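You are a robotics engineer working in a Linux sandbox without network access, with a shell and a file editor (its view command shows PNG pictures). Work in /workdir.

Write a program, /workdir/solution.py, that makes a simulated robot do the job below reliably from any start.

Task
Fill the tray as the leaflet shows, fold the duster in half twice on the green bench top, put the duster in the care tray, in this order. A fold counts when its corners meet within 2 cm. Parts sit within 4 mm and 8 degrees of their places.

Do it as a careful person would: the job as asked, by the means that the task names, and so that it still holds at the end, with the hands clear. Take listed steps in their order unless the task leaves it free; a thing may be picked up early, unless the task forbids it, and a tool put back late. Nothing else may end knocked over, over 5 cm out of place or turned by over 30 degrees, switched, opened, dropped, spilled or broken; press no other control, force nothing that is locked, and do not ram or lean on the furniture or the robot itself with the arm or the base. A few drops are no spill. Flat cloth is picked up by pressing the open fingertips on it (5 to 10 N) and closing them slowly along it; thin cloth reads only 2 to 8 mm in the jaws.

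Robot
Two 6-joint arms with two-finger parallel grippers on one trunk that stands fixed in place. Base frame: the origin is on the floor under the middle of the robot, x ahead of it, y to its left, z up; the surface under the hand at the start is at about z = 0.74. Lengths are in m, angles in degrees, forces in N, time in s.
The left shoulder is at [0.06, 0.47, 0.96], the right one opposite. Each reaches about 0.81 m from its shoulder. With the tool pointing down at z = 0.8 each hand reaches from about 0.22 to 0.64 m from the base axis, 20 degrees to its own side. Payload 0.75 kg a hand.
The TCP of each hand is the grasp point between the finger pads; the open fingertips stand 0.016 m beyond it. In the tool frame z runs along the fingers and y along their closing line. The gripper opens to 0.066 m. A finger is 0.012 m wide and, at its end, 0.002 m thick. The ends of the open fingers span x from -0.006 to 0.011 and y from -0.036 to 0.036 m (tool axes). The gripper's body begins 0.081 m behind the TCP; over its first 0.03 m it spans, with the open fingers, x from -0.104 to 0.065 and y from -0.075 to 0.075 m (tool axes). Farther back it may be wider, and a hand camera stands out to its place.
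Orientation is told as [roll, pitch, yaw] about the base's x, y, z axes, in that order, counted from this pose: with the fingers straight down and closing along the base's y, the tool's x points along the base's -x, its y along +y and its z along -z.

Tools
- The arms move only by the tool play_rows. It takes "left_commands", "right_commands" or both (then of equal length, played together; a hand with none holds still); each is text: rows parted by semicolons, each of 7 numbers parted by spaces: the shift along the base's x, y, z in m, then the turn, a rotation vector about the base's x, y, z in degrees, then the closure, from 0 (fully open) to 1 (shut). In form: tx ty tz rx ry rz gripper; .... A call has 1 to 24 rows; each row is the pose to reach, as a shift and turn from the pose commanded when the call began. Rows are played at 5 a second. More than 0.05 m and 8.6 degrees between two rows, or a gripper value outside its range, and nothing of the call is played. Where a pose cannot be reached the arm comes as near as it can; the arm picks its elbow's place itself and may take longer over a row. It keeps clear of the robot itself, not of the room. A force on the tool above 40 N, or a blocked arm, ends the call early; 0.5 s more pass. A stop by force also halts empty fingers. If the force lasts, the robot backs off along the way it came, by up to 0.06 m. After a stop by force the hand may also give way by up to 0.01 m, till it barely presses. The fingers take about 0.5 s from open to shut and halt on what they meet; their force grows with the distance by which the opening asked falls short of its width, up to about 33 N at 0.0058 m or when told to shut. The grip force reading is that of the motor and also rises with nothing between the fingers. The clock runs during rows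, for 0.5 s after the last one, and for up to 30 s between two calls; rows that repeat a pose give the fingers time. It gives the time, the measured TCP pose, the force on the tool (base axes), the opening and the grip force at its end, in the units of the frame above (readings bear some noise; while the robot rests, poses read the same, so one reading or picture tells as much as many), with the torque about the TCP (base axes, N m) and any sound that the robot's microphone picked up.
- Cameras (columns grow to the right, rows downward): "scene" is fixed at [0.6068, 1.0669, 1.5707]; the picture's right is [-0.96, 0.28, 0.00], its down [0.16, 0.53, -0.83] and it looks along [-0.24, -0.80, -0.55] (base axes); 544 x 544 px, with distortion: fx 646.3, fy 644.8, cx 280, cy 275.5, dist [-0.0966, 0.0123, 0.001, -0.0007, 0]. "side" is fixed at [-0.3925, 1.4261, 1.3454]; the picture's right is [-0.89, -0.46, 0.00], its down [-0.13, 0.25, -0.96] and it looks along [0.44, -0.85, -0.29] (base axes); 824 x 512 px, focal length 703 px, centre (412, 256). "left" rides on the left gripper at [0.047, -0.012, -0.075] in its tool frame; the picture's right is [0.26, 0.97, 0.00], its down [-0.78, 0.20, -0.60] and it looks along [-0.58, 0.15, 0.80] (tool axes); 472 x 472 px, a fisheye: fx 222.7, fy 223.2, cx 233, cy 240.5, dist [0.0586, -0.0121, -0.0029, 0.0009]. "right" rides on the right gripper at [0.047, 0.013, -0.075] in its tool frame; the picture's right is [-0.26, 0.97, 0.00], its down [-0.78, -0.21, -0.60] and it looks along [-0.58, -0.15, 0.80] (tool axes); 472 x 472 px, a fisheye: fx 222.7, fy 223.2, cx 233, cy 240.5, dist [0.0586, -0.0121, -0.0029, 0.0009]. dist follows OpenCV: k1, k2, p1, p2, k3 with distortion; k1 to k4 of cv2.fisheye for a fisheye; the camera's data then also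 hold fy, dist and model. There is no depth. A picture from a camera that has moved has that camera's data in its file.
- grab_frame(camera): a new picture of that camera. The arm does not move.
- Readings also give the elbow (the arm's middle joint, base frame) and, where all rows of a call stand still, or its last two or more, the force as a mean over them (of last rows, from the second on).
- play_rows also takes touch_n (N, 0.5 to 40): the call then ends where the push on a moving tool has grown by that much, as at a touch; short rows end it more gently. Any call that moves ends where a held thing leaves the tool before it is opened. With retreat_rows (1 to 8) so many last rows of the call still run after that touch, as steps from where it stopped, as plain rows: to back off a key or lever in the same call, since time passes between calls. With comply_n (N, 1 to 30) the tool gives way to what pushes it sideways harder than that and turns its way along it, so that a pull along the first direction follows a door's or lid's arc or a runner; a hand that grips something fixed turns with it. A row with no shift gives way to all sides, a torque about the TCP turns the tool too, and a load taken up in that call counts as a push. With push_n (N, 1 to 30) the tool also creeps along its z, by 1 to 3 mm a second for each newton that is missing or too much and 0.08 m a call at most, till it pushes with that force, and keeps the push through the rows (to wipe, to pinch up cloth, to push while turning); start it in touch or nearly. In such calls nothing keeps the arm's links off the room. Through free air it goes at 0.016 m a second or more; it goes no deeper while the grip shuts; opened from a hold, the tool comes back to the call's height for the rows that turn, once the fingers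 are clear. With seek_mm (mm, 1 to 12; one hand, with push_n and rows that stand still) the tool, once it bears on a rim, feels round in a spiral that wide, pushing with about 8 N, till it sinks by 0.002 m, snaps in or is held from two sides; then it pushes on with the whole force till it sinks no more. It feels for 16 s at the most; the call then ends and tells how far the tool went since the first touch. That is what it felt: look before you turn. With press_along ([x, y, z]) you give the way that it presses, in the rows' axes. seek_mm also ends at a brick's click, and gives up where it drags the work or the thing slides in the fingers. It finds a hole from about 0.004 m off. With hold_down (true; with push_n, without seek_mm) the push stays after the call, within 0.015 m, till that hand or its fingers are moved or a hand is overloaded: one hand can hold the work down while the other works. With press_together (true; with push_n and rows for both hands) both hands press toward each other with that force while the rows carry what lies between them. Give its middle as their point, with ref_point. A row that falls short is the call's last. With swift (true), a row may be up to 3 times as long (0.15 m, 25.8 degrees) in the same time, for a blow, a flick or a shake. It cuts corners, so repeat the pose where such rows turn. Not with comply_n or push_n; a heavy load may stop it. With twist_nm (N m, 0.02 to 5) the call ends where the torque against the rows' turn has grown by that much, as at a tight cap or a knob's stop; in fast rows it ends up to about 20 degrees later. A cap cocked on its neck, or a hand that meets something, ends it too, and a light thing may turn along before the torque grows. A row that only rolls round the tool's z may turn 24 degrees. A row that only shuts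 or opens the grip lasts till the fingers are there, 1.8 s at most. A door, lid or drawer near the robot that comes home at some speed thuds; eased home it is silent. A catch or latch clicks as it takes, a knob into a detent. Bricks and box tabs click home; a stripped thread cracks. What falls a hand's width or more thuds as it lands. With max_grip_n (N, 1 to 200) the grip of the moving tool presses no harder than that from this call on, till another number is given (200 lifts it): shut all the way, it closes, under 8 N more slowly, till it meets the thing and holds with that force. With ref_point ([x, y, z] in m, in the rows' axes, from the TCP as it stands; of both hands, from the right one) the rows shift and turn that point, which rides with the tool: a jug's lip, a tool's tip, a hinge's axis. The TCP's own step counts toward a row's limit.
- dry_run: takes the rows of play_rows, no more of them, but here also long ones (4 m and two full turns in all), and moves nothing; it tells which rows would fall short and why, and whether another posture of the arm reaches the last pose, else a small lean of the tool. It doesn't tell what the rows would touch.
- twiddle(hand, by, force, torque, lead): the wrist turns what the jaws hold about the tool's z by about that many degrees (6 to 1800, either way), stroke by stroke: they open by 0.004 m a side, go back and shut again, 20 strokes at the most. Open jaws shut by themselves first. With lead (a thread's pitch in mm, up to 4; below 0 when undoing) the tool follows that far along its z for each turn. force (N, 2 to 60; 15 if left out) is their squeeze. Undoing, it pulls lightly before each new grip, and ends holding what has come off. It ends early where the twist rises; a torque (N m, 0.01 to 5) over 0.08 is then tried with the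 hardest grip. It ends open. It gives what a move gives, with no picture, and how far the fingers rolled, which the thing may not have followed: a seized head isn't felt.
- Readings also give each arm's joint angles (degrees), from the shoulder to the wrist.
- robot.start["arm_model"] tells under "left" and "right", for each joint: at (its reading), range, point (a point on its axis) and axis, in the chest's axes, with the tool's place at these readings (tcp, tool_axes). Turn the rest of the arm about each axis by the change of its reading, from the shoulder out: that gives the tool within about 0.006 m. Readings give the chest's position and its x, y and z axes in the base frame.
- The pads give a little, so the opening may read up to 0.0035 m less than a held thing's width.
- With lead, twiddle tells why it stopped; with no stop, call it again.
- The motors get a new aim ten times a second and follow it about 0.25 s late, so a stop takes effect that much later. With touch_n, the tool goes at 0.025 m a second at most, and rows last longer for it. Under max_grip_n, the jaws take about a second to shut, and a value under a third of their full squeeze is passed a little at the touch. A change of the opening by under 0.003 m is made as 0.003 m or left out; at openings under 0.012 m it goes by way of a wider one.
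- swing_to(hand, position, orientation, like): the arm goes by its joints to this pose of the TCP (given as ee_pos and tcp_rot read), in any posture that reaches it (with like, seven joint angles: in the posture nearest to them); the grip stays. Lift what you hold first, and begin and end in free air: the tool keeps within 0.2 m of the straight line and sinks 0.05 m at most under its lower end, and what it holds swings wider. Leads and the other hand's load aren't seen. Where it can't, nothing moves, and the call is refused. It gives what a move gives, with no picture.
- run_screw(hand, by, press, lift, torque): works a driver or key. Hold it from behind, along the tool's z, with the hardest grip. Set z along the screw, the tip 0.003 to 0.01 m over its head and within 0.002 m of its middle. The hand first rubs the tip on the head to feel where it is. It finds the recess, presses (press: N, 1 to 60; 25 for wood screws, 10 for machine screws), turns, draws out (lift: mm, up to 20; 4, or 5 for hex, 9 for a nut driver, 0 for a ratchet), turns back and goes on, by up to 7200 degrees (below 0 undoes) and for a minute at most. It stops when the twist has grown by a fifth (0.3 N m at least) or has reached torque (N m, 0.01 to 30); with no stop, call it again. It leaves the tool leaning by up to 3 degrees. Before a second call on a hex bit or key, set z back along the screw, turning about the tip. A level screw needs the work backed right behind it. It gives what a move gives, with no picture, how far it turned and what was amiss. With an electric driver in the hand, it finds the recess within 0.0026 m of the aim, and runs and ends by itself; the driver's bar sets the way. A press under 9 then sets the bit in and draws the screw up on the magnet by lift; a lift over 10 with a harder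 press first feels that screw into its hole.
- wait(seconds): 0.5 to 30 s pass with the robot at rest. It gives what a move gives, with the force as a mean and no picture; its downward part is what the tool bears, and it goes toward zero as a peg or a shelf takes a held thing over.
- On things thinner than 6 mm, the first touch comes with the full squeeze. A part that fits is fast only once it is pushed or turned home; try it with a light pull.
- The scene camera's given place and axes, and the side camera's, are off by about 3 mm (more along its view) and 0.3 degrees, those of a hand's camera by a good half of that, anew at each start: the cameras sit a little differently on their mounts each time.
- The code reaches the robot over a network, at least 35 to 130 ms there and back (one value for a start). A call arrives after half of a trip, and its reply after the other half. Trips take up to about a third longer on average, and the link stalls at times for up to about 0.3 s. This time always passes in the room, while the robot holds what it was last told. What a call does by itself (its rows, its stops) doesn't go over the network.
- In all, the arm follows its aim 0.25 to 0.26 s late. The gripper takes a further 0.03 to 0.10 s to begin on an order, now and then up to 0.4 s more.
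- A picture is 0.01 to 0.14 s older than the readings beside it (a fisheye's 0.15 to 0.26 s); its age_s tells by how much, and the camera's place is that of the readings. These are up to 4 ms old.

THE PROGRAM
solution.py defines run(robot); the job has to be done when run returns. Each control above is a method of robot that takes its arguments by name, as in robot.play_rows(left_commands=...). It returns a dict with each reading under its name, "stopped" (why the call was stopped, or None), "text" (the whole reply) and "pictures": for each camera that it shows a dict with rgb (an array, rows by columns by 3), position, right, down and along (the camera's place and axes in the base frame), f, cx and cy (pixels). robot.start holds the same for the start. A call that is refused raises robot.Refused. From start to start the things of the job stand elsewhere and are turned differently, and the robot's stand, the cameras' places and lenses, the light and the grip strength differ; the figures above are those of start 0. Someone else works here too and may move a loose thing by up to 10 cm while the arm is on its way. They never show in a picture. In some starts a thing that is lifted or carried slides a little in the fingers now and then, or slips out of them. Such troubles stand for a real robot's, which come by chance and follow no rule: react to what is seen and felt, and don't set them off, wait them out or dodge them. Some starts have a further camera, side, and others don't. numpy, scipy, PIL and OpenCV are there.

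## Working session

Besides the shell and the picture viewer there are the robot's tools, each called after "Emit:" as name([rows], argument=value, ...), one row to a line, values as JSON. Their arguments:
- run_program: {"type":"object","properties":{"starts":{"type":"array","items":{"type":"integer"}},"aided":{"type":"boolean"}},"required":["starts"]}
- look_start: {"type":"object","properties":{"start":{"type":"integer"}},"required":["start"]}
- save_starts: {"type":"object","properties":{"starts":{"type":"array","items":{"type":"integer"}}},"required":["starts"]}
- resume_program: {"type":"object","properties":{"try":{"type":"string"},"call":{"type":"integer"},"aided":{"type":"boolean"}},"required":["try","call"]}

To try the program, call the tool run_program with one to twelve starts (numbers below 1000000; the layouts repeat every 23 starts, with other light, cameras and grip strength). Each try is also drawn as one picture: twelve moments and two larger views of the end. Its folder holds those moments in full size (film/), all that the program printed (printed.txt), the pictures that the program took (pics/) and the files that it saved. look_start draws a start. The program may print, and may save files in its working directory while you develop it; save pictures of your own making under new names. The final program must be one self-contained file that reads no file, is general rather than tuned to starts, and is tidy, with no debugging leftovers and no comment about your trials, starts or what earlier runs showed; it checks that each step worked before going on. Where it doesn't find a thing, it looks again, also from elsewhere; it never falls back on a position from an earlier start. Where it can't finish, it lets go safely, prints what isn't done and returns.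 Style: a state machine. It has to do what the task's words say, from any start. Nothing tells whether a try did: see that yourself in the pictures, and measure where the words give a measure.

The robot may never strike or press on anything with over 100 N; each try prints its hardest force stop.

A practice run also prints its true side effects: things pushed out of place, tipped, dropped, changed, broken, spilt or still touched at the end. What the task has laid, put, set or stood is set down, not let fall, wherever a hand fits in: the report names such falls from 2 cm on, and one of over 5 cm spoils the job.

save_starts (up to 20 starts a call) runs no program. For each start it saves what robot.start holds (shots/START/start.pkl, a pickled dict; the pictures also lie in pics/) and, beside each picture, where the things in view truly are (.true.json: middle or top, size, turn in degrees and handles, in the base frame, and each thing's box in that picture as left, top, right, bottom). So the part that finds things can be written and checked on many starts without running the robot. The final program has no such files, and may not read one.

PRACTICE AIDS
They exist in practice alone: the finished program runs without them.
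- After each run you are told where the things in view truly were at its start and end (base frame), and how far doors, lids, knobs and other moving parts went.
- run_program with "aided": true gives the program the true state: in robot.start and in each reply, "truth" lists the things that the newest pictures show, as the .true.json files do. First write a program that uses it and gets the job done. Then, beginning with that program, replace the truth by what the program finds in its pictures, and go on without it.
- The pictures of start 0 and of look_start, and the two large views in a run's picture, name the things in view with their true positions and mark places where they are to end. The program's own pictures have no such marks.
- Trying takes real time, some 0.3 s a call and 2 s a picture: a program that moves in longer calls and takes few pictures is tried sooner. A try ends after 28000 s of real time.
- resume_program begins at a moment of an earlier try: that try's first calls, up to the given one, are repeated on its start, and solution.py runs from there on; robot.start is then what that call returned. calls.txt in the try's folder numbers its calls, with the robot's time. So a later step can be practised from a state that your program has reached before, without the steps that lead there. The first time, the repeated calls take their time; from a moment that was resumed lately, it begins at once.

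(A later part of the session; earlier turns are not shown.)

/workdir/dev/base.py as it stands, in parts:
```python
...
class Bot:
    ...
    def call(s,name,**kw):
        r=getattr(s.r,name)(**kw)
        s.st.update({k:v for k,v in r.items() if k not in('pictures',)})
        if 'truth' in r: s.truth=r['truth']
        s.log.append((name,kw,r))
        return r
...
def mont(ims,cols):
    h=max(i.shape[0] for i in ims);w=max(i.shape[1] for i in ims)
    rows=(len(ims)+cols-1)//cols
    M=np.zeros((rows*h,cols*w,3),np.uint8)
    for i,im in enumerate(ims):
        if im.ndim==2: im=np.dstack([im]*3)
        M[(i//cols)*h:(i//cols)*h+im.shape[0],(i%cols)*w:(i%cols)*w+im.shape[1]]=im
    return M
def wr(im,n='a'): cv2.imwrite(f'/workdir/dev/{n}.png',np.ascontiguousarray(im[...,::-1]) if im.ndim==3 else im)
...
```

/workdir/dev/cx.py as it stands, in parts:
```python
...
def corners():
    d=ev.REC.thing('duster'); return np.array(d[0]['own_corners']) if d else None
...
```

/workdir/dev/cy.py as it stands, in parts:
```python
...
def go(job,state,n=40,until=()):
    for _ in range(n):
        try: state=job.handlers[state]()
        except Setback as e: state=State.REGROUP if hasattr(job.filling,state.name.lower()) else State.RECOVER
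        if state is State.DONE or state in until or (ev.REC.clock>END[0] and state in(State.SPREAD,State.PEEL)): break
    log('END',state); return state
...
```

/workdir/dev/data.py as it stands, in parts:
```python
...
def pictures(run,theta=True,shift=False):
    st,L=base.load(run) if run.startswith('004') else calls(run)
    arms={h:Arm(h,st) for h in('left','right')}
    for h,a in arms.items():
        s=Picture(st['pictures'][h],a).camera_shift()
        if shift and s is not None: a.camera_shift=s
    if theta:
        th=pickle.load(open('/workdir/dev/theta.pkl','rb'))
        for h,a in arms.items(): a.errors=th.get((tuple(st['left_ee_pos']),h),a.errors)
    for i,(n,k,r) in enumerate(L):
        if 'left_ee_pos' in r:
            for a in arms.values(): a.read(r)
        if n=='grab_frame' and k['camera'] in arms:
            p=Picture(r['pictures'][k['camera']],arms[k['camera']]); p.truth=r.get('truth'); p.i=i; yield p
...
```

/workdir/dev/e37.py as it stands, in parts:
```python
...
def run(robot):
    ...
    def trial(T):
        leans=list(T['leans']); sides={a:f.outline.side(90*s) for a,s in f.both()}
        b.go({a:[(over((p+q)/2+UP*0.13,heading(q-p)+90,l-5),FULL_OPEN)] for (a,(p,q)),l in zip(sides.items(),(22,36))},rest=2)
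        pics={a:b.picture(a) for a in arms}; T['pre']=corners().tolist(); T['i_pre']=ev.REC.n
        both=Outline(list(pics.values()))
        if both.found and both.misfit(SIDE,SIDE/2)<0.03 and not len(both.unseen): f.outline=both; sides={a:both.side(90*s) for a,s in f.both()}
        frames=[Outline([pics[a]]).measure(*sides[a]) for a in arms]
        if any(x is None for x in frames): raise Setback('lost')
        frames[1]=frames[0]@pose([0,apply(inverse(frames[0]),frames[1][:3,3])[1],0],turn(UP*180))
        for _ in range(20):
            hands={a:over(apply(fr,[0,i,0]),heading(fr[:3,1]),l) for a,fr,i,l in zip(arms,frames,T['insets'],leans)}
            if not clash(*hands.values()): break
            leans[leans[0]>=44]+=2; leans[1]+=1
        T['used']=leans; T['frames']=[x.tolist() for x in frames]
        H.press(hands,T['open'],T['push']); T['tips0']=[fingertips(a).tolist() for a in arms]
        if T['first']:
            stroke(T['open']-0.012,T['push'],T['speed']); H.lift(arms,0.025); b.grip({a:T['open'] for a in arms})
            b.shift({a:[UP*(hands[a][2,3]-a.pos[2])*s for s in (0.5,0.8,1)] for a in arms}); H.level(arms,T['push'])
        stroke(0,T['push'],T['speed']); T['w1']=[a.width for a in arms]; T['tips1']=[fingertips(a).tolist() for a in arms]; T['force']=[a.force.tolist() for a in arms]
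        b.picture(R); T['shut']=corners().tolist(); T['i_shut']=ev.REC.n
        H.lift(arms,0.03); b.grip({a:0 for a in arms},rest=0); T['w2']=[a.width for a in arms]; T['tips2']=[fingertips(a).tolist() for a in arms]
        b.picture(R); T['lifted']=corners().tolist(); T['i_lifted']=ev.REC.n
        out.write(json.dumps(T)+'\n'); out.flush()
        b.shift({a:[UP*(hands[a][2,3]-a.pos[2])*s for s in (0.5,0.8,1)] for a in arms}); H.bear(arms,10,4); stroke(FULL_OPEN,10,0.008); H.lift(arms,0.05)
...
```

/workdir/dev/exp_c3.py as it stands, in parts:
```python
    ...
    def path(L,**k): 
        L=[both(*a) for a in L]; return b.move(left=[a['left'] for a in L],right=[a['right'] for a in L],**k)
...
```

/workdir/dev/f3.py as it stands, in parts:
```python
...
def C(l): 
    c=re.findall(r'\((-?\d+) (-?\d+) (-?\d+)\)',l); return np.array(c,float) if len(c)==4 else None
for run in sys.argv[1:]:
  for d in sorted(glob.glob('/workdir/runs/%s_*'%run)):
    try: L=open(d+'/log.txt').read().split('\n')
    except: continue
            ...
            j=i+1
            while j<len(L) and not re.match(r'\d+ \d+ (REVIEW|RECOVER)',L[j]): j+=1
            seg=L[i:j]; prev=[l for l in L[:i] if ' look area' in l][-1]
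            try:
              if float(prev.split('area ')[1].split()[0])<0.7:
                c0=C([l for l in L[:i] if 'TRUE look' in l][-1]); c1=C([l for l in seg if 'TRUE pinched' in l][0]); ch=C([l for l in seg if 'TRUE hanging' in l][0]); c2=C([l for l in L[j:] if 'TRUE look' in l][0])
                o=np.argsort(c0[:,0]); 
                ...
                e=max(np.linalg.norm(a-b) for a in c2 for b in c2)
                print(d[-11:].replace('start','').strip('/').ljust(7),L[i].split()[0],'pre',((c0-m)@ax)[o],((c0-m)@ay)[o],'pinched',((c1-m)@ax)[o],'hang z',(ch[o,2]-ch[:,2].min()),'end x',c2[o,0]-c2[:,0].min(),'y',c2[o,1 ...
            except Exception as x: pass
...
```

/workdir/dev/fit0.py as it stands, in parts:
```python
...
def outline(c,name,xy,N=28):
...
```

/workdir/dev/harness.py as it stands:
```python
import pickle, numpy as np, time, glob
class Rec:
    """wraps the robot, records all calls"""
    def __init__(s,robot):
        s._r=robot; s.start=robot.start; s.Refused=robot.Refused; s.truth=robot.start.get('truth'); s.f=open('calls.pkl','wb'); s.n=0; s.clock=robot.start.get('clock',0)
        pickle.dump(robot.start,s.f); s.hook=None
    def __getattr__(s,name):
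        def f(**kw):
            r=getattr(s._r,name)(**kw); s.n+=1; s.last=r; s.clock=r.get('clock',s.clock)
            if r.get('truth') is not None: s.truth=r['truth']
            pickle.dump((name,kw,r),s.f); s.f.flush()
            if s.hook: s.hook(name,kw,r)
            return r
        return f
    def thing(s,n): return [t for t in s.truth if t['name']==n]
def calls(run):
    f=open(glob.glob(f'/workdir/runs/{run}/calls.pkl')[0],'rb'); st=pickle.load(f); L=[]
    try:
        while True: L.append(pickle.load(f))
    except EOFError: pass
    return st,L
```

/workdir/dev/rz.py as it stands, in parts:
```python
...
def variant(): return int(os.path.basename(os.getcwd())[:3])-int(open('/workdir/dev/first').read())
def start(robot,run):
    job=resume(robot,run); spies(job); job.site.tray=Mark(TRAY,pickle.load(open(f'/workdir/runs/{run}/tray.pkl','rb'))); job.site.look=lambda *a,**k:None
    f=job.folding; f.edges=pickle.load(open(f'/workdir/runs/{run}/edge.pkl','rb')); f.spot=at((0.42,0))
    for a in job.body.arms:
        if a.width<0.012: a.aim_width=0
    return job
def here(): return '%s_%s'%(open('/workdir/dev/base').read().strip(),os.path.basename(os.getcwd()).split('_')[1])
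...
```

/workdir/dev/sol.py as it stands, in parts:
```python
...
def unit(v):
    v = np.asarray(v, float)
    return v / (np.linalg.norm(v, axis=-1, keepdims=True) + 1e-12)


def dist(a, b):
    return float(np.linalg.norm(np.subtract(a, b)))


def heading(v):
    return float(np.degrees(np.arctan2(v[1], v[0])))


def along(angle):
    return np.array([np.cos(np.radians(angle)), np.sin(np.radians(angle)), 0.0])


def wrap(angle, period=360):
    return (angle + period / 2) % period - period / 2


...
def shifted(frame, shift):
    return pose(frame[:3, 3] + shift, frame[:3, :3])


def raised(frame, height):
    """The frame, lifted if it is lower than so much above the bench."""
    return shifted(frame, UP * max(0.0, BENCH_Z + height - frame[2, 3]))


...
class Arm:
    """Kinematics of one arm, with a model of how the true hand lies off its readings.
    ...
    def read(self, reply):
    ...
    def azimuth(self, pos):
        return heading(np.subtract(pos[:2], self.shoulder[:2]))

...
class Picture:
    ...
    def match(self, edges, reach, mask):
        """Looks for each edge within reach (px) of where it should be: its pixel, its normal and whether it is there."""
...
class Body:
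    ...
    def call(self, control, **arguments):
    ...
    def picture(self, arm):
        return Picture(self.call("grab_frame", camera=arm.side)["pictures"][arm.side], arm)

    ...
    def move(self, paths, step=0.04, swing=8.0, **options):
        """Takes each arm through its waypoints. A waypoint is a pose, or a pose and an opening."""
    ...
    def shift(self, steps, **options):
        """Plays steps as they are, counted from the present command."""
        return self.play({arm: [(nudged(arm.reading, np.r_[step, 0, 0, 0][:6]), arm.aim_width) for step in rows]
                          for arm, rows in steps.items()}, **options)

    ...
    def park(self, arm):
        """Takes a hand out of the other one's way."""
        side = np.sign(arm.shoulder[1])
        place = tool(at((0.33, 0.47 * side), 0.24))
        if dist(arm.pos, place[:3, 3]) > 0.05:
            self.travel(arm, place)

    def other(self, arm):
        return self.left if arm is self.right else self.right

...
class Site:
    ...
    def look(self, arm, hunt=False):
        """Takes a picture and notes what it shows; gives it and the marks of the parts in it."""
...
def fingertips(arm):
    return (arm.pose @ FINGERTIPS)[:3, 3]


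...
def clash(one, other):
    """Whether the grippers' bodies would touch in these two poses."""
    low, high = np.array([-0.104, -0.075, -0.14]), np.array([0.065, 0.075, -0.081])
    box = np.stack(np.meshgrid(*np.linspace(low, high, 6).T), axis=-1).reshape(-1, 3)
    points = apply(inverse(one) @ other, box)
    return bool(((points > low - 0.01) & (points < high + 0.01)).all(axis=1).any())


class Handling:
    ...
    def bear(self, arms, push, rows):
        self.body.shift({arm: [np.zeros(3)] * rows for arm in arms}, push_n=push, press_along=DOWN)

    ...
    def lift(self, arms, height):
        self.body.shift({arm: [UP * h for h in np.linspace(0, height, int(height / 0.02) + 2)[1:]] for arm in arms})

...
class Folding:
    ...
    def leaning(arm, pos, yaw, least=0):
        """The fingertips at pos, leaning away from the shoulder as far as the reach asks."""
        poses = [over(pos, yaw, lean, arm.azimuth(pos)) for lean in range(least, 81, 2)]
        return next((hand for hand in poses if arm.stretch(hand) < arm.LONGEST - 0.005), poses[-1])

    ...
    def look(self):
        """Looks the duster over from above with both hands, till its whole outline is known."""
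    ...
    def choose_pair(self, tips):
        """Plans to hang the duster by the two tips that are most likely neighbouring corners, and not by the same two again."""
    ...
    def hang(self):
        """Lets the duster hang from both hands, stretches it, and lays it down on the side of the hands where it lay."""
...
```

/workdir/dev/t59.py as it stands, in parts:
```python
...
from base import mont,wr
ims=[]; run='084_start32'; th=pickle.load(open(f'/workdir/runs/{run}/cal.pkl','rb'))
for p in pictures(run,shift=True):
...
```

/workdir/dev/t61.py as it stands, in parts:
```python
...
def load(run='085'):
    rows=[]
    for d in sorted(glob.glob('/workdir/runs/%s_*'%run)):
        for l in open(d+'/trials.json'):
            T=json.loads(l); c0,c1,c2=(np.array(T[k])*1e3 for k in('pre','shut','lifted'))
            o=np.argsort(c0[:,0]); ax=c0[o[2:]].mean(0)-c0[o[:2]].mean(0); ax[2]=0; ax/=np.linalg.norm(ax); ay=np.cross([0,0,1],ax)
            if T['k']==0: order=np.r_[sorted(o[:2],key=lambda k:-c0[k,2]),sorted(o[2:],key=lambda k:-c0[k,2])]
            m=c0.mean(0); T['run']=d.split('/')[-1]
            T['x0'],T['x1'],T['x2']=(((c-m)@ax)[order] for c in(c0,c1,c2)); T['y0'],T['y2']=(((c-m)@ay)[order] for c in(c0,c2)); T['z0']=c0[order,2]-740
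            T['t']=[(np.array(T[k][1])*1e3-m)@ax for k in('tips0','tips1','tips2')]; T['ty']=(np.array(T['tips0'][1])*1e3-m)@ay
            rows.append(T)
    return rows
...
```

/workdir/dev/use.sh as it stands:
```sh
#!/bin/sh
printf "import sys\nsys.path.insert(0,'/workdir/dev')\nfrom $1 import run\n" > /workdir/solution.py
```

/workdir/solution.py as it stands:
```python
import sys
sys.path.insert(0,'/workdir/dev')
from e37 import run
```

View /workdir/dev/a.png

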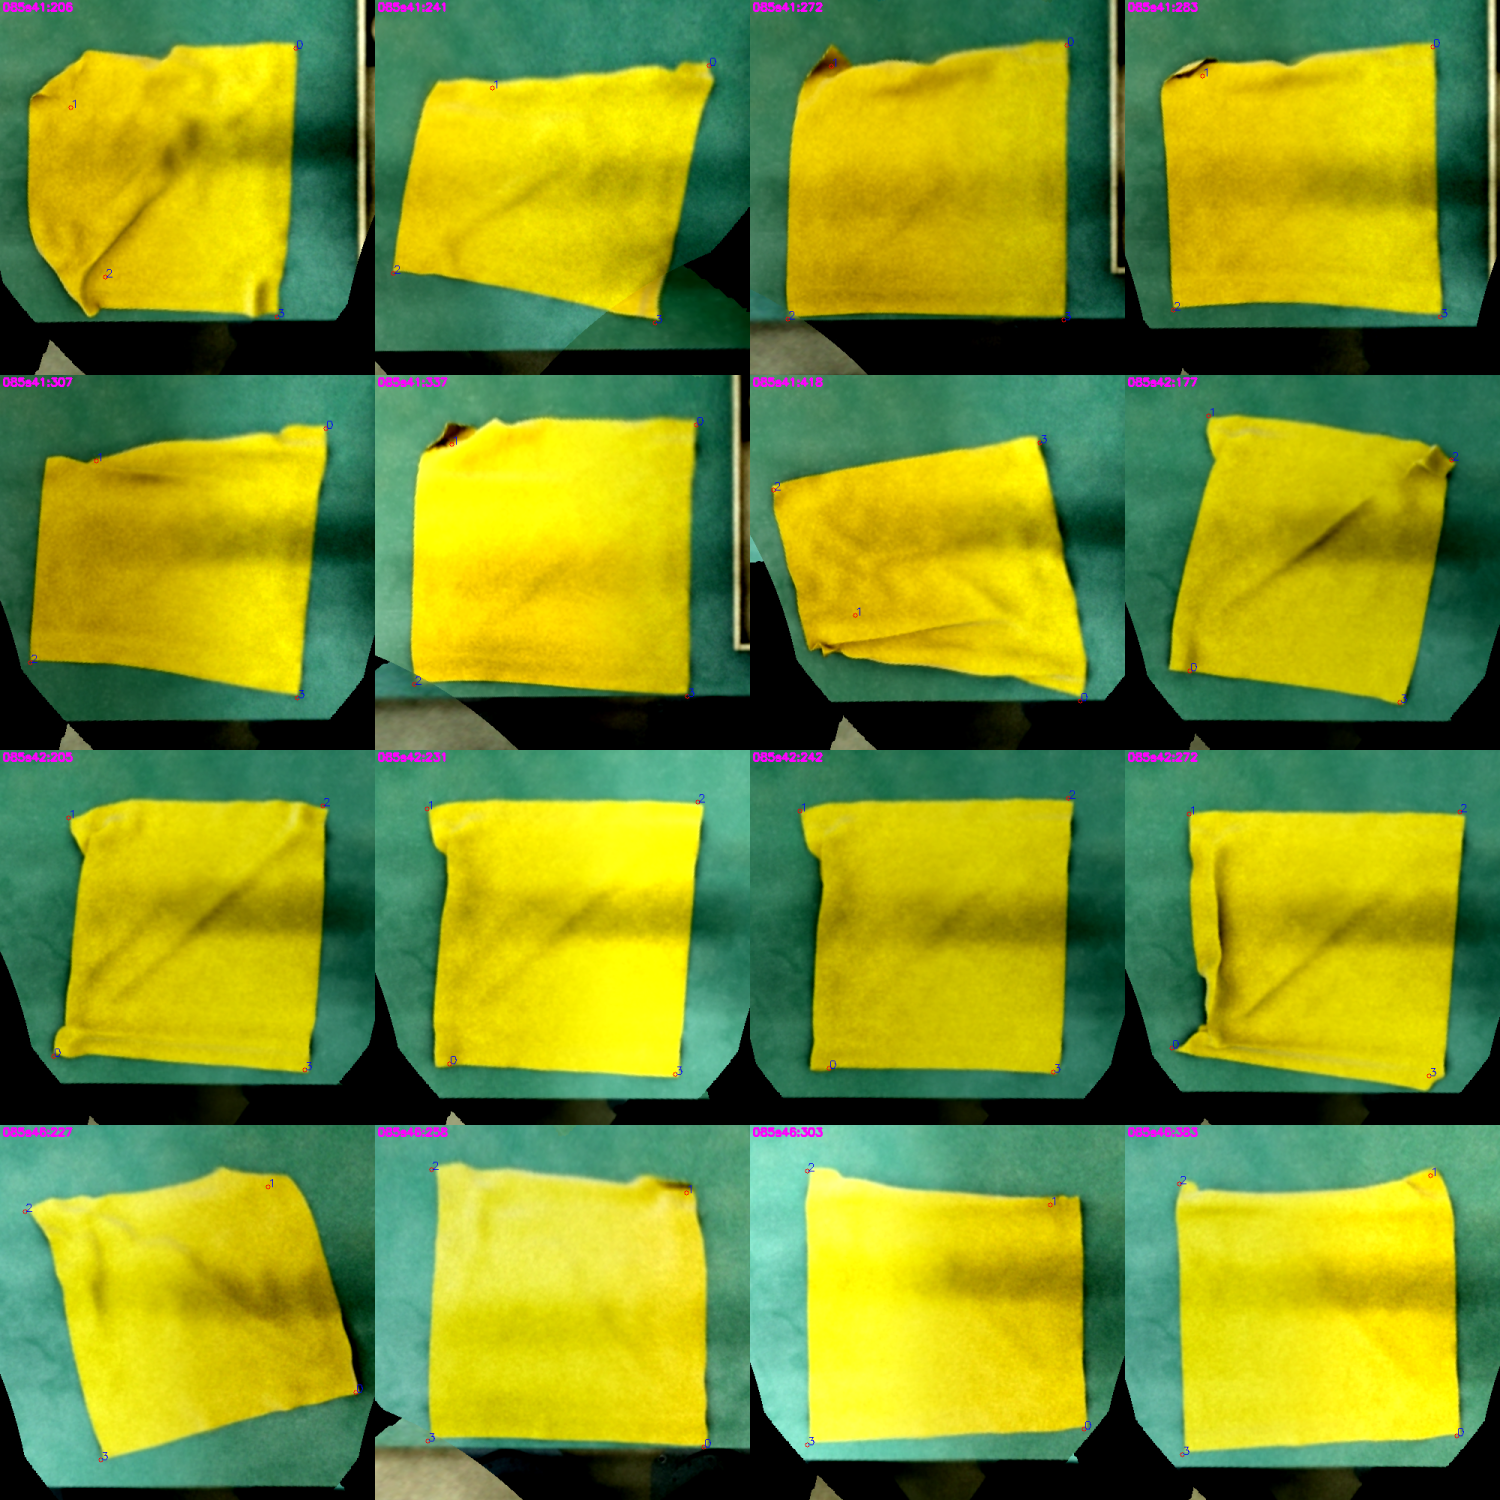

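```bash
cd /workdir/dev; cat > t62.py <<'E'
from t61 import *
R=load()
for T in R:
    x0,x1,x2=T['x0'],T['x1'],T['x2']
    T['sn']=(x1[0]-x1[1])-(x0[0]-x0[1]); T['sf']=(x1[3]-x1[2])-(x0[3]-x0[2]); T['slip']=max(T['sn'],T['sf']); T['tot']=T['sn']+T['sf']
    T['gt']=(x0[2]-x0[0])-(x1[2]-x1[0]); T['gb']=(x0[3]-x0[1])-(x1[3]-x1[1]); T['drift']=T['t'][1]-T['t'][0]; T['asym']=(x1[0]+x1[2])/2-(x0[0]+x0[2])/2
    T['wL']=T['w1'][0]>0.0045; T['wR']=T['w1'][1]>0.0045; T['iL'],T['iR']=T['insets']; T['lean']=T['leans'][1]; T['clean']=bool(abs(x0[0]-x0[1])<5 and abs(x0[2]-x0[3])<5)
    T['fz']=round(T['force'][1][2]/5)*5
for key in('push','speed','open','first','iR','iL','lean','clean','fz'):
    for v in sorted(set(T[key] for T in R)):
        S=[T for T in R if T[key]==v and (key=='first' or not T['first'])]
        if S: print(key,v,len(S),' '.join('%s %.1f'%(k,np.mean([T[k] for T in S])) for k in('sn','sf','gt','gb','drift','asym')),'slip>4 %.2f'%np.mean([T['slip']>4.5 for T in S]),'wL %.2f wR %.2f'%tuple(np.mean([T[k] for T in S]) for k in('wL','wR')))
S=[T for T in R if not T['first']]
print(np.corrcoef([[T[k] for T in S] for k in('sn','sf','gt','drift','asym','wR')])*100)
E
python t62.py
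```

```text
push 7 15 sn -2.1 sf 1.7 gt 55.1 gb 55.5 drift 2.4 asym 1.1 slip>4 0.13 wL 0.27 wR 0.20
push 12 25 sn 1.1 sf 1.2 gt 57.2 gb 54.9 drift 3.2 asym 5.3 slip>4 0.24 wL 0.24 wR 0.12
push 18 21 sn 0.6 sf 1.6 gt 59.0 gb 56.7 drift 5.6 asym 10.2 slip>4 0.24 wL 0.52 wR 0.33
speed 0.003 28 sn 1.2 sf 2.1 gt 60.9 gb 57.7 drift 4.5 asym 6.7 slip>4 0.32 wL 0.14 wR 0.11
speed 0.008 33 sn -0.7 sf 1.0 gt 54.2 gb 54.0 drift 3.3 asym 5.4 slip>4 0.12 wL 0.52 wR 0.30
open 0.061 15 sn 1.1 sf 2.0 gt 54.2 gb 51.0 drift 3.4 asym 6.2 slip>4 0.27 wL 0.40 wR 0.27
open 0.066 46 sn -0.2 sf 1.3 gt 58.3 gb 57.2 drift 4.0 asym 5.9 slip>4 0.20 wL 0.33 wR 0.20
first False 61 sn 0.1 sf 1.5 gt 57.3 gb 55.7 drift 3.8 asym 6.0 slip>4 0.21 wL 0.34 wR 0.21
first True 21 sn 0.6 sf 1.3 gt 63.6 gb 61.7 drift 2.4 asym 5.1 slip>4 0.33 wL 0.43 wR 0.57
iR 0.006 10 sn -0.4 sf 4.0 gt 61.0 gb 57.5 drift 4.1 asym 7.6 slip>4 0.30 wL 0.30 wR 0.20
iR 0.011 9 sn -1.4 sf -1.0 gt 53.9 gb 56.3 drift 3.9 asym 4.5 slip>4 0.11 wL 0.33 wR 0.33
iR 0.016 16 sn 1.4 sf 1.7 gt 59.2 gb 56.0 drift 4.4 asym 6.9 slip>4 0.38 wL 0.25 wR 0.25
iR 0.022 15 sn -0.0 sf 1.3 gt 56.6 gb 55.3 drift 3.6 asym 5.1 slip>4 0.07 wL 0.33 wR 0.07
iR 0.029 11 sn 0.2 sf 1.2 gt 55.0 gb 53.6 drift 3.1 asym 5.5 slip>4 0.18 wL 0.55 wR 0.27
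iL 0.008 20 sn 1.5 sf 1.7 gt 53.1 gb 49.8 drift 3.0 asym 6.3 slip>4 0.15 wL 0.45 wR 0.30
iL 0.014 16 sn -0.8 sf 1.6 gt 57.2 gb 56.3 drift 3.7 asym 4.4 slip>4 0.25 wL 0.25 wR 0.19
iL 0.022 12 sn 0.2 sf 2.6 gt 59.4 gb 56.6 drift 6.7 asym 8.3 slip>4 0.25 wL 0.42 wR 0.00
iL 0.029 13 sn -1.0 sf -0.1 gt 62.0 gb 63.1 drift 2.6 asym 5.2 slip>4 0.23 wL 0.23 wR 0.31
lean 10 22 sn 0.1 sf 1.8 gt 56.2 gb 54.3 drift 4.7 asym 8.1 slip>4 0.09 wL 0.27 wR 0.18
lean 20 10 sn 1.3 sf 1.8 gt 59.4 gb 56.4 drift 3.3 asym 5.9 slip>4 0.50 wL 0.30 wR 0.40
lean 36 29 sn -0.3 sf 1.2 gt 57.4 gb 56.5 drift 3.3 asym 4.4 slip>4 0.21 wL 0.41 wR 0.17
clean False 39 sn -0.1 sf 0.9 gt 56.9 gb 56.1 drift 3.6 asym 5.7 slip>4 0.18 wL 0.38 wR 0.23
clean True 22 sn 0.6 sf 2.6 gt 58.1 gb 54.9 drift 4.3 asym 6.4 slip>4 0.27 wL 0.27 wR 0.18
fz 5 1 sn -1.0 sf -8.3 gt 52.6 gb 61.9 drift 4.1 asym 11.1 slip>4 0.00 wL 0.00 wR 0.00
fz 10 19 sn -1.1 sf 2.3 gt 55.5 gb 54.3 drift 2.6 asym 2.1 slip>4 0.16 wL 0.32 wR 0.16
fz 15 22 sn 0.6 sf 1.2 gt 57.9 gb 56.1 drift 3.4 asym 5.1 slip>4 0.23 wL 0.18 wR 0.14
fz 20 19 sn 0.8 sf 1.6 gt 58.7 gb 56.3 drift 5.6 asym 10.6 slip>4 0.26 wL 0.58 wR 0.37
[[100.  21.  35.   3.  38. -21.]
 [ 21. 100.  15.  17.  -5. -11.]
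 [ 35.  15. 100.  16.  13.  -7.]
 [  3.  17.  16. 100.  64. -26.]
 [ 38.  -5.  13.  64. 100. -15.]
 [-21. -11.  -7. -26. -15. 100.]]
```

```bash
cd /workdir/dev; cat > t63.py <<'E'
from t61 import *
from harness import calls
import cv2
from base import mont,wr
R=load(); ims=[]; seen=set()
for T in R:
    if T['run'] in seen: continue
    seen.add(T['run']); st,L=calls(T['run'])
    for k in('i_shut','i_lifted'):
        im=L[T[k]-1][2]['pictures']['right']['rgb'][150:400,110:360]; im=cv2.resize(im,(375,375),interpolation=cv2.INTER_CUBIC)
        cv2.putText(im,'%s %s w%.1f i%.0f l%d'%(T['run'][-2:],k[2:],T['w1'][1]*1e3,T['insets'][1]*1e3,T['used'][1]),(3,14),0,0.5,(255,0,255),2); ims.append(im)
wr(mont(ims[:16],4))
E
python t63.py
```

```text
(no output)
```

View /workdir/dev/a.png

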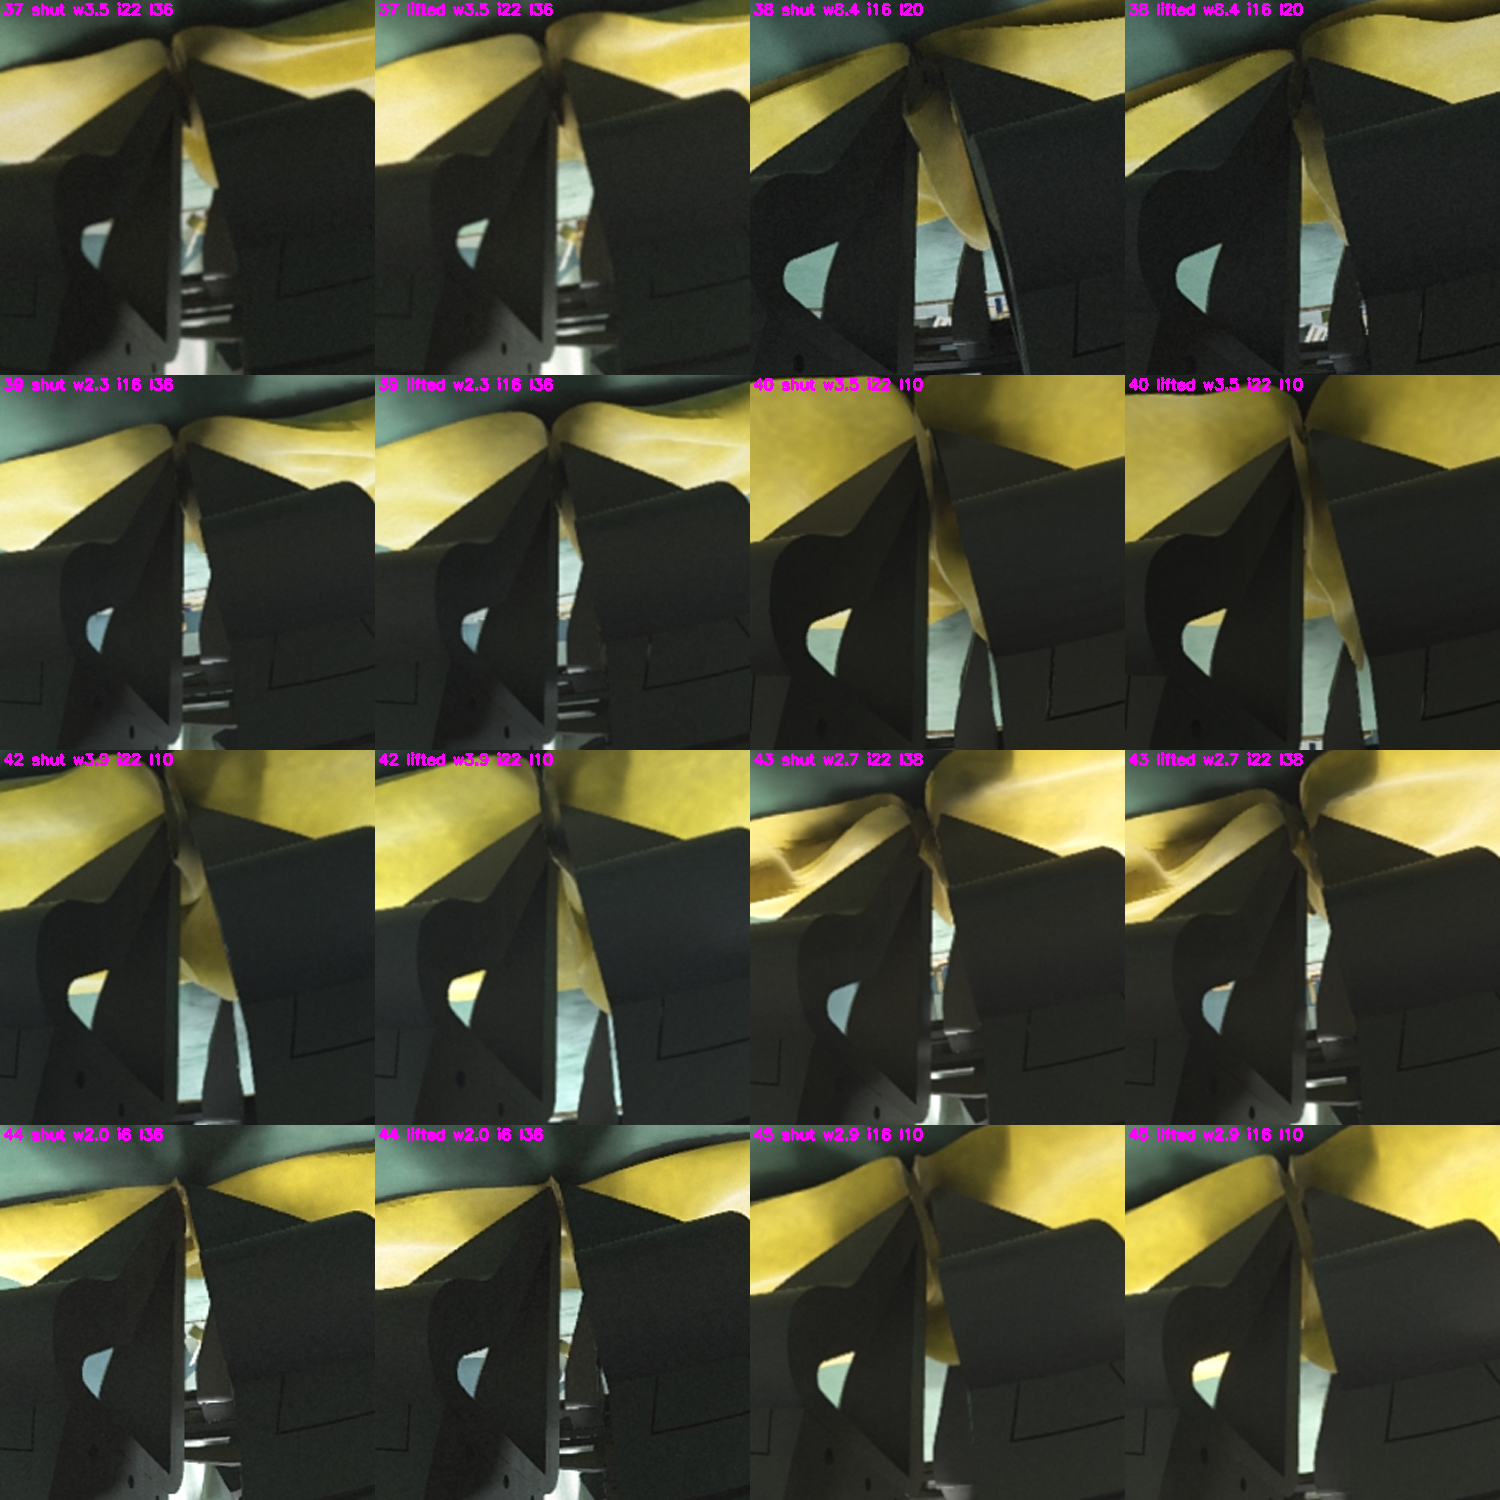

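```bash
cd /workdir/dev; cat > t64.py <<'E'
import sys,glob,re,numpy as np,pickle,os
from data import *
np.set_printoptions(precision=0,suppress=True,linewidth=200)
def C(l): 
    c=re.findall(r'\((-?\d+) (-?\d+) (-?\d+)\)',l); return np.array(c,float) if len(c)==4 else None
for run in sys.argv[1:]:
  for d in sorted(glob.glob('/workdir/runs/%s_*'%run)):
    try: L=open(d+'/log.txt').read().split('\n'); th=pickle.load(open(d+'/cal.pkl','rb'))
    except: continue
    i=0; CL=None
    while i<len(L):
        if L[i].endswith(' FOLD'):
            j=i+1
            while j<len(L) and not re.match(r'\d+ \d+ (REVIEW|RECOVER)',L[j]): j+=1
            seg=L[i:j]; prev=[l for l in L[:i] if ' look area' in l][-1]
            try:
              if float(prev.split('area ')[1].split()[0])<0.7:
                c0=C([l for l in L[:i] if 'TRUE look' in l][-1]); lh=[l for l in seg if 'TRUE hanging' in l][0]; ch=C(lh); c2=C([l for l in L[j:] if 'TRUE look' in l][0])
                if CL is None:
                    st,CL=calls(os.path.basename(d)); arms={h:Arm(h,st) for h in('left','right')}
                    for h,(e,c) in th.items(): arms[h].errors=e
                r=[x[2] for x in CL[:int(lh.split()[0])] if 'left_ee_pos' in x[2]][-1]
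                for a in arms.values(): a.read(r)
                tl,tr=(fingertips(arms[h])*1e3 for h in('left','right'))
                o=np.argsort(c0[:,0]); o=np.r_[sorted(o[:2],key=lambda k:-c0[k,2]),sorted(o[2:],key=lambda k:-c0[k,2])]
                e=max(np.linalg.norm(a-b) for a in c2 for b in c2); q=ch[o]-tr
                st_=' '.join('['+l.split('stroke ')[1]+']' for l in seg if ' stroke ' in l)
                print(os.path.basename(d).replace('start','').ljust(7),lh.split()[0],'len',np.linalg.norm(q,axis=1),'x',q[:,0],'y',q[:,1],'L',tl-tr,'MAX %.0f'%e,st_[-11:],o)
            except Exception as x: pass
            i=j
        else: i+=1
E
python t64.py 068 079 080 084 | sed 's/\.\([] ]\)/\1/g; s/  */ /g'
```

```text
068_12 234 len [157 162 169 160] x [-17 -12 12 8] y [107 93 120 109] L [-3 89 -0] MAX 30 [1 2 0 3]
068_13 173 len [174 171 166 170] x [-0 -0 17 14] y [118 114 111 119] L [ 0 93 -1] MAX 11 [2 1 3 0]
068_14 213 len [172 174 167 170] x [-3 -4 9 -2] y [125 108 117 105] L [ 0 103 1] MAX 24 [2 3 1 0]
068_15 308 len [160 168 162 150] x [-10 -8 21 6] y [103 115 109 96] L [-0 95 -1] MAX 15 [2 1 0 3]
068_17 299 len [156 169 163 170] x [-12 -25 12 -4] y [ 99 83 104 112] L [ 0 94 -3] MAX 34 [1 0 2 3]
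068_18 246 len [145 162 155 161] x [-12 -11 -13 7] y [ 87 89 110 107] L [-1 89 -2] MAX 35 [1 0 3 2]
068_19 207 len [166 166 162 167] x [-1 1 11 5] y [117 116 119 123] L [-1 90 -1] MAX 5 [2 3 1 0]
068_7 255 len [177 175 149 174] x [-10 9 7 5] y [129 128 102 113] L [ 1 101 -2] MAX 28 [2 3 1 0]
079_1 293 len [163 170 163 162] x [-20 -15 -3 -1] y [113 104 106 91] L [-3 85 -1] MAX 29 [2.3 2.3] [3 2 0 1]
079_12 229 len [164 165 162 154] x [-18 2 23 19] y [111 107 104 92] L [ 0 93 -3] MAX 18 ] [2.7 2.7] [2 1 0 3]
079_16 293 len [155 171 168 150] x [-21 -24 14 9] y [ 96 99 114 85] L [ 0 93 -2] MAX 28 ] [7.0 6.7] [2 1 0 3]
079_18 288 len [167 166 168 179] x [-21 -11 -7 -5] y [120 117 118 113] L [-0 93 -2] MAX 29 [2.5 2.9] [0 3 1 2]
079_21 221 len [166 166 159 170] x [-14 11 33 31] y [120 111 100 123] L [-3 95 -2] MAX 20 ] [2.8 2.3] [0 3 1 2]
079_6 254 len [179 168 172 173] x [ 2 2 14 13] y [122 122 121 123] L [-0 94 -2] MAX 15 [2.5 2.5] [2 3 0 1]
079_7 237 len [168 171 175 174] x [-2 -1 9 10] y [131 130 135 131] L [ -0 101 1] MAX 5 [2.5 3.6] [3 2 0 1]
080_1 238 len [170 174 167 177] x [-22 -12 -1 -3] y [117 121 119 126] L [ -2 117 -3] MAX 18 ] [3.1 2.9] [0 3 1 2]
080_1 474 len [171 174 174 170] x [-11 -8 15 -2] y [123 111 124 119] L [ -3 117 -2] MAX 20 [2.9 2.6] [1 0 2 3]
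080_12 296 len [167 173 170 170] x [-11 1 31 14] y [123 125 118 117] L [ -0 113 -2] MAX 9 ] [3.0 2.7] [1 2 0 3]
080_18 460 len [172 147 166 175] x [-26 -2 13 16] y [120 91 115 112] L [ -3 111 -1] MAX 18 [2.9 2.7] [0 3 1 2]
080_2 378 len [176 176 176 174] x [-6 -4 8 14] y [127 127 127 109] L [ -2 119 -1] MAX 26 ] [9.7 3.0] [0 3 1 2]
080_22 315 len [143 143 165 150] x [ -9 -10 20 -12] y [ 75 68 109 91] L [ 0 102 -1] MAX 43 [10.5 7.0] [1 2 0 3]
080_22 574 len [166 173 163 166] x [ 1 2 40 6] y [113 120 113 115] L [ 1 110 -1] MAX 14 ] [2.7 2.5] [2 1 3 0]
080_5 222 len [167 168 160 165] x [-11 -8 14 13] y [117 117 114 111] L [ -2 114 1] MAX 26 ] [2.4 5.9] [0 3 1 2]
080_5 484 len [170 162 159 170] x [-24 -21 30 17] y [118 110 110 120] L [ -3 114 -1] MAX 13 ] [3.2 2.4] [2 1 3 0]
080_6 196 len [179 184 179 180] x [-5 -4 8 6] y [130 135 130 120] L [ 0 122 0] MAX 22 ] [3.2 2.5] [2 1 3 0]
084_24 469 len [172 177 168 170] x [-2 -0 5 4] y [105 110 120 119] L [ 1 119 -1] MAX 26 [3.7 6.2] [1 0 2 3]
084_25 478 len [170 171 168 166] x [-16 8 6 12] y [122 118 121 98] L [ -1 113 -2] MAX 28 [7.0 6.3] [2 3 1 0]
084_28 438 len [181 186 162 167] x [-10 -6 7 1] y [140 124 118 124] L [ 0 120 -2] MAX 32 ] [2.9 2.2] [1 0 2 3]
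084_30 574 len [162 160 179 183] x [-13 4 11 4] y [112 97 137 139] L [ -3 120 -0] MAX 41 [2.2 8.7] [3 0 2 1]
084_35 629 len [157 161 163 171] x [-16 -4 23 14] y [ 86 80 114 118] L [ -2 120 -4] MAX 43 [1.9 6.7] [0 3 1 2]
```

```bash
cd /workdir/dev; cat rz.py; cat first base; ls e3*.py; cat e35.py | head -40; grep -n "^14[0-4] " ../runs/085_start36/calls.txt | cut -c1-120; sed -n 140,146p ../runs/085_start36/calls.txt | cut -c1-120
```

```text
"""resumed cloth experiments"""
from cy import *
from rs import resume
def variant(): return int(os.path.basename(os.getcwd())[:3])-int(open('/workdir/dev/first').read())
def start(robot,run):
    job=resume(robot,run); spies(job); job.site.tray=Mark(TRAY,pickle.load(open(f'/workdir/runs/{run}/tray.pkl','rb'))); job.site.look=lambda *a,**k:None
    f=job.folding; f.edges=pickle.load(open(f'/workdir/runs/{run}/edge.pkl','rb')); f.spot=at((0.42,0))
    for a in job.body.arms:
        if a.width<0.012: a.aim_width=0
    return job
def here(): return '%s_%s'%(open('/workdir/dev/base').read().strip(),os.path.basename(os.getcwd()).split('_')[1])
def pairs(job,tag,n=110):
    job.body.call('grab_frame',camera='scene'); c=corners()*1e3
    log('  P',tag,*['%d%d%s'%(i,j,(c[i]-c[j]).round().astype(int)) for i in range(4) for j in range(i) if dist(c[i],c[j])<n],'abs',*[q.round().astype(int) for q in c])
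81
080
e3.py
e30.py
e31.py
e32.py
e33.py
e34.py
e35.py
e36.py
e37.py
from rz import *
def squeeze(job,corner,step,inset,more,gain,push=8):
    f=job.folding; b=job.body; h=f.hands; L=b.left
    inward=unit(np.cross(step,UP)); inward*=np.sign(inward@(f.outline.middle-corner))
    spot=corner+step/2+inset*inward; op=dist(step,0)+more
    hand=over(spot,L.azimuth(spot)+wrap(heading(step)-90-L.azimuth(spot),180),10)
    h.press({L:hand},op,push); log('tips',fingertips(L)*1e3,'aim',spot*1e3,'w',L.width*1e3); pairs(job,'pressed'); b.picture(L)
    h.stroke([L],max(0,op-gain*dist(step,0)),push); log('w',L.width*1e3); pairs(job,'closed'); b.picture(L)
    h.lift([L],0.05); pairs(job,'lifted')
def run(robot):
    job=start(robot,here()); f=job.folding; f.folds=2; v=variant(); f.spot=at((f.front+0.13,0))
    o=f.look(); corner,step,br=o.stack(0); log('stack',corner*1e3,step*1e3,br*1e3); pairs(job,'before')
    job.body.park(job.body.right)
    squeeze(job,corner,step,*[None,(0.008,0.002,0.8),(0.014,0.018,1.25)][v])
    f.look(); f.stow(); pairs(job,'stowed'); f.confirm()
140:140 252.8 s play_rows
141:141 252.9 s grab_frame
142:142 253.0 s grab_frame
143:143 254.9 s play_rows
144:144 256.4 s play_rows
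140 252.8 s play_rows
141 252.9 s grab_frame
142 253.0 s grab_frame
143 254.9 s play_rows
144 256.4 s play_rows
145 259.0 s play_rows
146 261.6 s play_rows
```

```bash
cd /workdir/dev; echo 085 > base; echo 86 > first; cat > e38.py <<'E'
from rz import *
def ideal(tag,job):
    job.body.call('grab_frame',camera='scene'); c=corners()*1e3
    log('  C',tag,'1 off',(c[1]-(c[0]+c[2]-c[3])).round(),'sides',[round(dist(c[i],c[i-1])) for i in range(4)])
def blunt(f):
    o=f.outline; i=np.linalg.norm(o.corners-o.points,axis=1).argmax(); c=corners()[1]; i=np.linalg.norm(o.corners-c,axis=1).argmin()
    return o.corners[i],o.points[i]
def closeup(job):
    f=job.folding; b=job.body; c,p=blunt(f); arm=b.left if c[1]>f.outline.middle[1] else b.right; b.park(b.other(arm)); out=heading(c-f.outline.middle)
    for yaw in (arm.azimuth(p),arm.azimuth(p)+60*np.sign(arm.shoulder[1])):
        b.move({arm:[raised(arm.pose,0.1),(f.leaning(arm,p+UP*0.03+0.01*along(yaw),yaw),FULL_OPEN)]},rest=1); b.picture(arm); log('closeup')
def wipe(job,aside=0.0,push=8,opening=0.016,back=0.07):
    f=job.folding; b=job.body; h=f.hands; c,p=blunt(f); m=f.outline.middle; out=unit(c-m); side=np.cross(UP,out)
    arm=b.left if c[1]>m[1] else b.right; other=b.other(arm); tip=m+out*((p-m)@out); s=tip-back*out+aside*side; pin=s-0.11*out
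    yaw=arm.azimuth(s)+np.clip(wrap(heading(out)-arm.azimuth(s),180),-60,60)
    for lean in (10,25,40):
        hands={arm:f.leaning(arm,s,yaw,lean),other:f.leaning(other,pin,other.azimuth(pin),lean)}
        if not clash(*hands.values()): break
    b.go({a:[raised(a.pose,0.1),(shifted(x,UP*0.06),opening),shifted(x,UP*0.015)] for a,x in hands.items()},rest=1)
    b.shift({a:[(x[:3,3]-a.pos)*q for q in (0.5,1)] for a,x in hands.items()}); h.bear(hands,push,5); log('tips',fingertips(arm)*1e3,'aim',s*1e3)
    steps=np.outer(np.r_[np.linspace(0,1,12)[1:],1],out*(back+0.035))
    b.shift({arm:steps,other:0*steps},push_n=push,press_along=DOWN); log('tips',fingertips(arm)*1e3,'end',tip*1e3,arm.force,other.force)
    h.lift(hands,0.06); f.look(); ideal('wiped',job)
def flip(job):
    f=job.folding; tips=[t for t in f.outline.tips() if t.pos[0]>f.front-0.005]; f.held=[]; c=corners()
    tips=[min(tips,key=lambda t:dist(t.pos,c[i])) for i in (0,3)]
    if f.choose_pair(tips): f.plan=f.plan[0],f.plan[1],not f.plan[2]; f.hang()
    f.look(); ideal('flipped',job)
def run(robot):
    job=start(robot,here()); f=job.folding; v=variant(); f.look(); ideal('first',job); closeup(job)
    wipe(job); closeup(job); wipe(job,0.012,14); wipe(job,-0.012,14); flip(job); closeup(job); wipe(job); wipe(job,0.01,14); closeup(job)
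E
sh use.sh e38; cat rs.py
```

```text
"""resumed experiments: the calibration comes from the earlier try"""
from cx import *
import pickle
def resume(robot,run):
    st=calls(run)[0]
    for k in ('arm_model','chest position','chest axes'): robot.start.setdefault(k,st[k])
    job=prepare(robot)
    for h,(e,c) in pickle.load(open(f'/workdir/runs/{run}/cal.pkl','rb')).items():
        a=getattr(job.body,h); a.errors,a.camera_shift=e,c
    return job
class X:
    def __init__(s,robot,run):
        s.job=resume(robot,run); s.b=s.job.body; s.f=s.job.folding; s.L,s.R=s.b.left,s.b.right
    def tr(s,t): dus(t,s.job,'scene'); return corners()
    def tip(s,arm): return apply(arm.pose,[0.0035,0,TIP])
    def pinch(s,arm,h,w,push=8):
        b=s.b; h=h@pose([-0.0035,0,0])
        b.go({arm:[raised(arm.pose,0.08),(shifted(h,UP*0.04),w)]},rest=1)
        b.come_down(arm,shifted(h,UP*0.014),within=0.0015,tries=3)
        b.shift({arm:[-UP*d for d in np.arange(0.005,0.04,0.005)]},touch_n=4); t0=s.tip(arm); s.even(arm,push)
        for _ in range(3):
            if not b.play({arm:[(arm.reading,x) for x in np.r_[np.arange(arm.width-0.005,0.002,-0.005),0,0]]},push_n=push,press_along=[0,0,-1]): break
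        log('pinch',arm.side,'%.1f'%(arm.width*1e3),'aim',apply(h,[0.0035,0,TIP])*1e3,'touch',t0*1e3,'end',s.tip(arm)*1e3)
    def even(s,arm,push):
        b=s.b; out=[]; roll=lambda: np.degrees(np.arcsin(arm.pose[2,1])); step=-roll()
        for _ in range(8):
            ax=unit(np.cross(arm.pose[:3,1],UP))
            b.shift({arm:[np.r_[0,0,0,ax*step]]*3},push_n=push,press_along=[0,0,-1],ref_point=list(arm.pose[:3,2]*TIP))
            u=-(arm.torque@ax)/(max(arm.force[2],3)*(arm.width/2+0.003)); out.append('%.2f:%.2f'%(roll(),u))
            if arm.force[2]<push-2.5: step=0; continue
            if abs(u)<0.4: break
            step=-np.sign(u)*max(0.3,np.sign(u)*roll())
        log('even',*out)
    def hand(s,arm,p,yaw,lean,toward):
        for l in range(int(lean),80,2):
            h=tool(p,yaw,l,toward)@pose([-0.0035,0,-TIP])
            if arm.reaches(h): break
        return h
    def peek(s,arm,p,d=0.25):
        s.b.go({arm:[raised(arm.pose,0.08),(s.f.view(arm,at(p),d,arm.azimuth(p)),FULL_OPEN)]},rest=2); s.b.picture(arm)
def gaps(c): return ' '.join('%d%d:%.0f'%(i,j,dist(c[i],c[j])*1e3) for i in range(4) for j in range(i) if dist(c[i],c[j])<0.1)
```

Emit:
resume_program(try="085_start36", call=142, aided=true)

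```text
start 36: the program crashed; ended at 276 s after 15 calls; force stops 0; side effects: none; picture: runs/086_start36/film.png
truly, at the start (base frame, m): wax tin middle [0.318, 0.249, 0.755], turned -8.0 degrees; oil bottle middle [0.447, 0.267, 0.782], turned -110.0 degrees; cork sanding block middle [0.393, 0.355, 0.757], turned -79.0 degrees; filler stick middle [0.312, 0.167, 0.766], turned -40.0 degrees; filler stick middle [0.337, 0.315, 0.766], turned 32.0 degrees; duster middle [0.56, 0.233, 0.756], its own corners [[0.552, 0.359, 0.742], [0.55, 0.266, 0.741], [0.66, 0.135, 0.741], [0.498, 0.244, 0.741]], 27% lying open; green bench top top [0.608, -0.05, 0.74], turned -90.0 degrees; care tray top [0.391, -0.375, 0.744], turned -90.0 degrees; care tray middle [0.428, -0.375, 0.755], turned -90.0 degrees
truly, at the end (base frame, m): wax tin middle [0.491, 0.742, 0.755], turned 30.0 degrees; oil bottle middle [0.297, 0.742, 0.782], turned -81.0 degrees; cork sanding block middle [0.442, 0.744, 0.757], turned -59.0 degrees; filler stick middle [0.399, 0.742, 0.766], turned 11.0 degrees; filler stick middle [0.35, 0.742, 0.766], turned 62.0 degrees; duster middle [0.417, 0.046, 0.743], its own corners [[0.291, 0.171, 0.741], [0.529, 0.137, 0.745], [0.538, -0.107, 0.741], [0.258, -0.07, 0.741]], 86% lying open; green bench top top [0.608, -0.05, 0.74], turned -90.0 degrees; care tray top [0.391, -0.375, 0.744], turned -90.0 degrees; leaflet middle [0.776, -0.134, 0.873], turned -87.0 degrees; care tray middle [0.428, -0.375, 0.755], turned -90.0 degrees
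truly, parts that move: sample box lid flap turns from 90 (shut) to 0 (open) degrees: 0 at the start, 0 to 0 on the way, 0 at the end; sample box right lid wing turns from 90 (shut) to 0 (open) degrees: 0 at the start, 0 to 0 on the way, 0 at the end; sample box lid turns from 90 (shut) to 0 (open) degrees: 0 at the start, 0 to 0 on the way, 0 at the end; sample box left lid wing turns from 90 (shut) to 0 (open) degrees: 0 at the start, 0 to 0 on the way, 0 at the end
Traceback (most recent call last):
  File "/workdir/dev/e38.py", line 31, in run
    wipe(job); closeup(job); wipe(job,0.012,14); wipe(job,-0.012,14); flip(job); closeup(job); wipe(job); wipe(job,0.01,14); closeup(job)
    ~~~~^^^^^
  File "/workdir/dev/e38.py", line 23, in wipe
    h.lift(hands,0.06); f.look(); ideal('wiped',job)
                        ~~~~~~^^
  File "/workdir/dev/ev.py", line 12, in g
    r=f(self,*a,**k); t=say(self,r,*a,**k)
  File "/workdir/dev/sol.py", line 1861, in look
    body.go({arm: [raised(arm.pose, 0.12), (self.leaning(arm, middle + [0, 0.12 * side, 0], -yaw * side, 16), FULL_OPEN)]
    ~~~~~~~^^^^^^^^^^^^^^^^^^^^^^^^^^^^^^^^^^^^^^^^^^^^^^^^^^^^^^^^^^^^^^^^^^^^^^^^^^^^^^^^^^^^^^^^^^^^^^^^^^^^^^^^^^^^^^
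  File "/workdir/dev/sol.py", line 847, in go
    raise Setback(stop)
sol.Setback: left hand out of reach, approached as far as the arm can: row 1 (row 1: joint 6 at its end (1 is at the shoulder); short by 0.023 m and 1.0 degrees)
```

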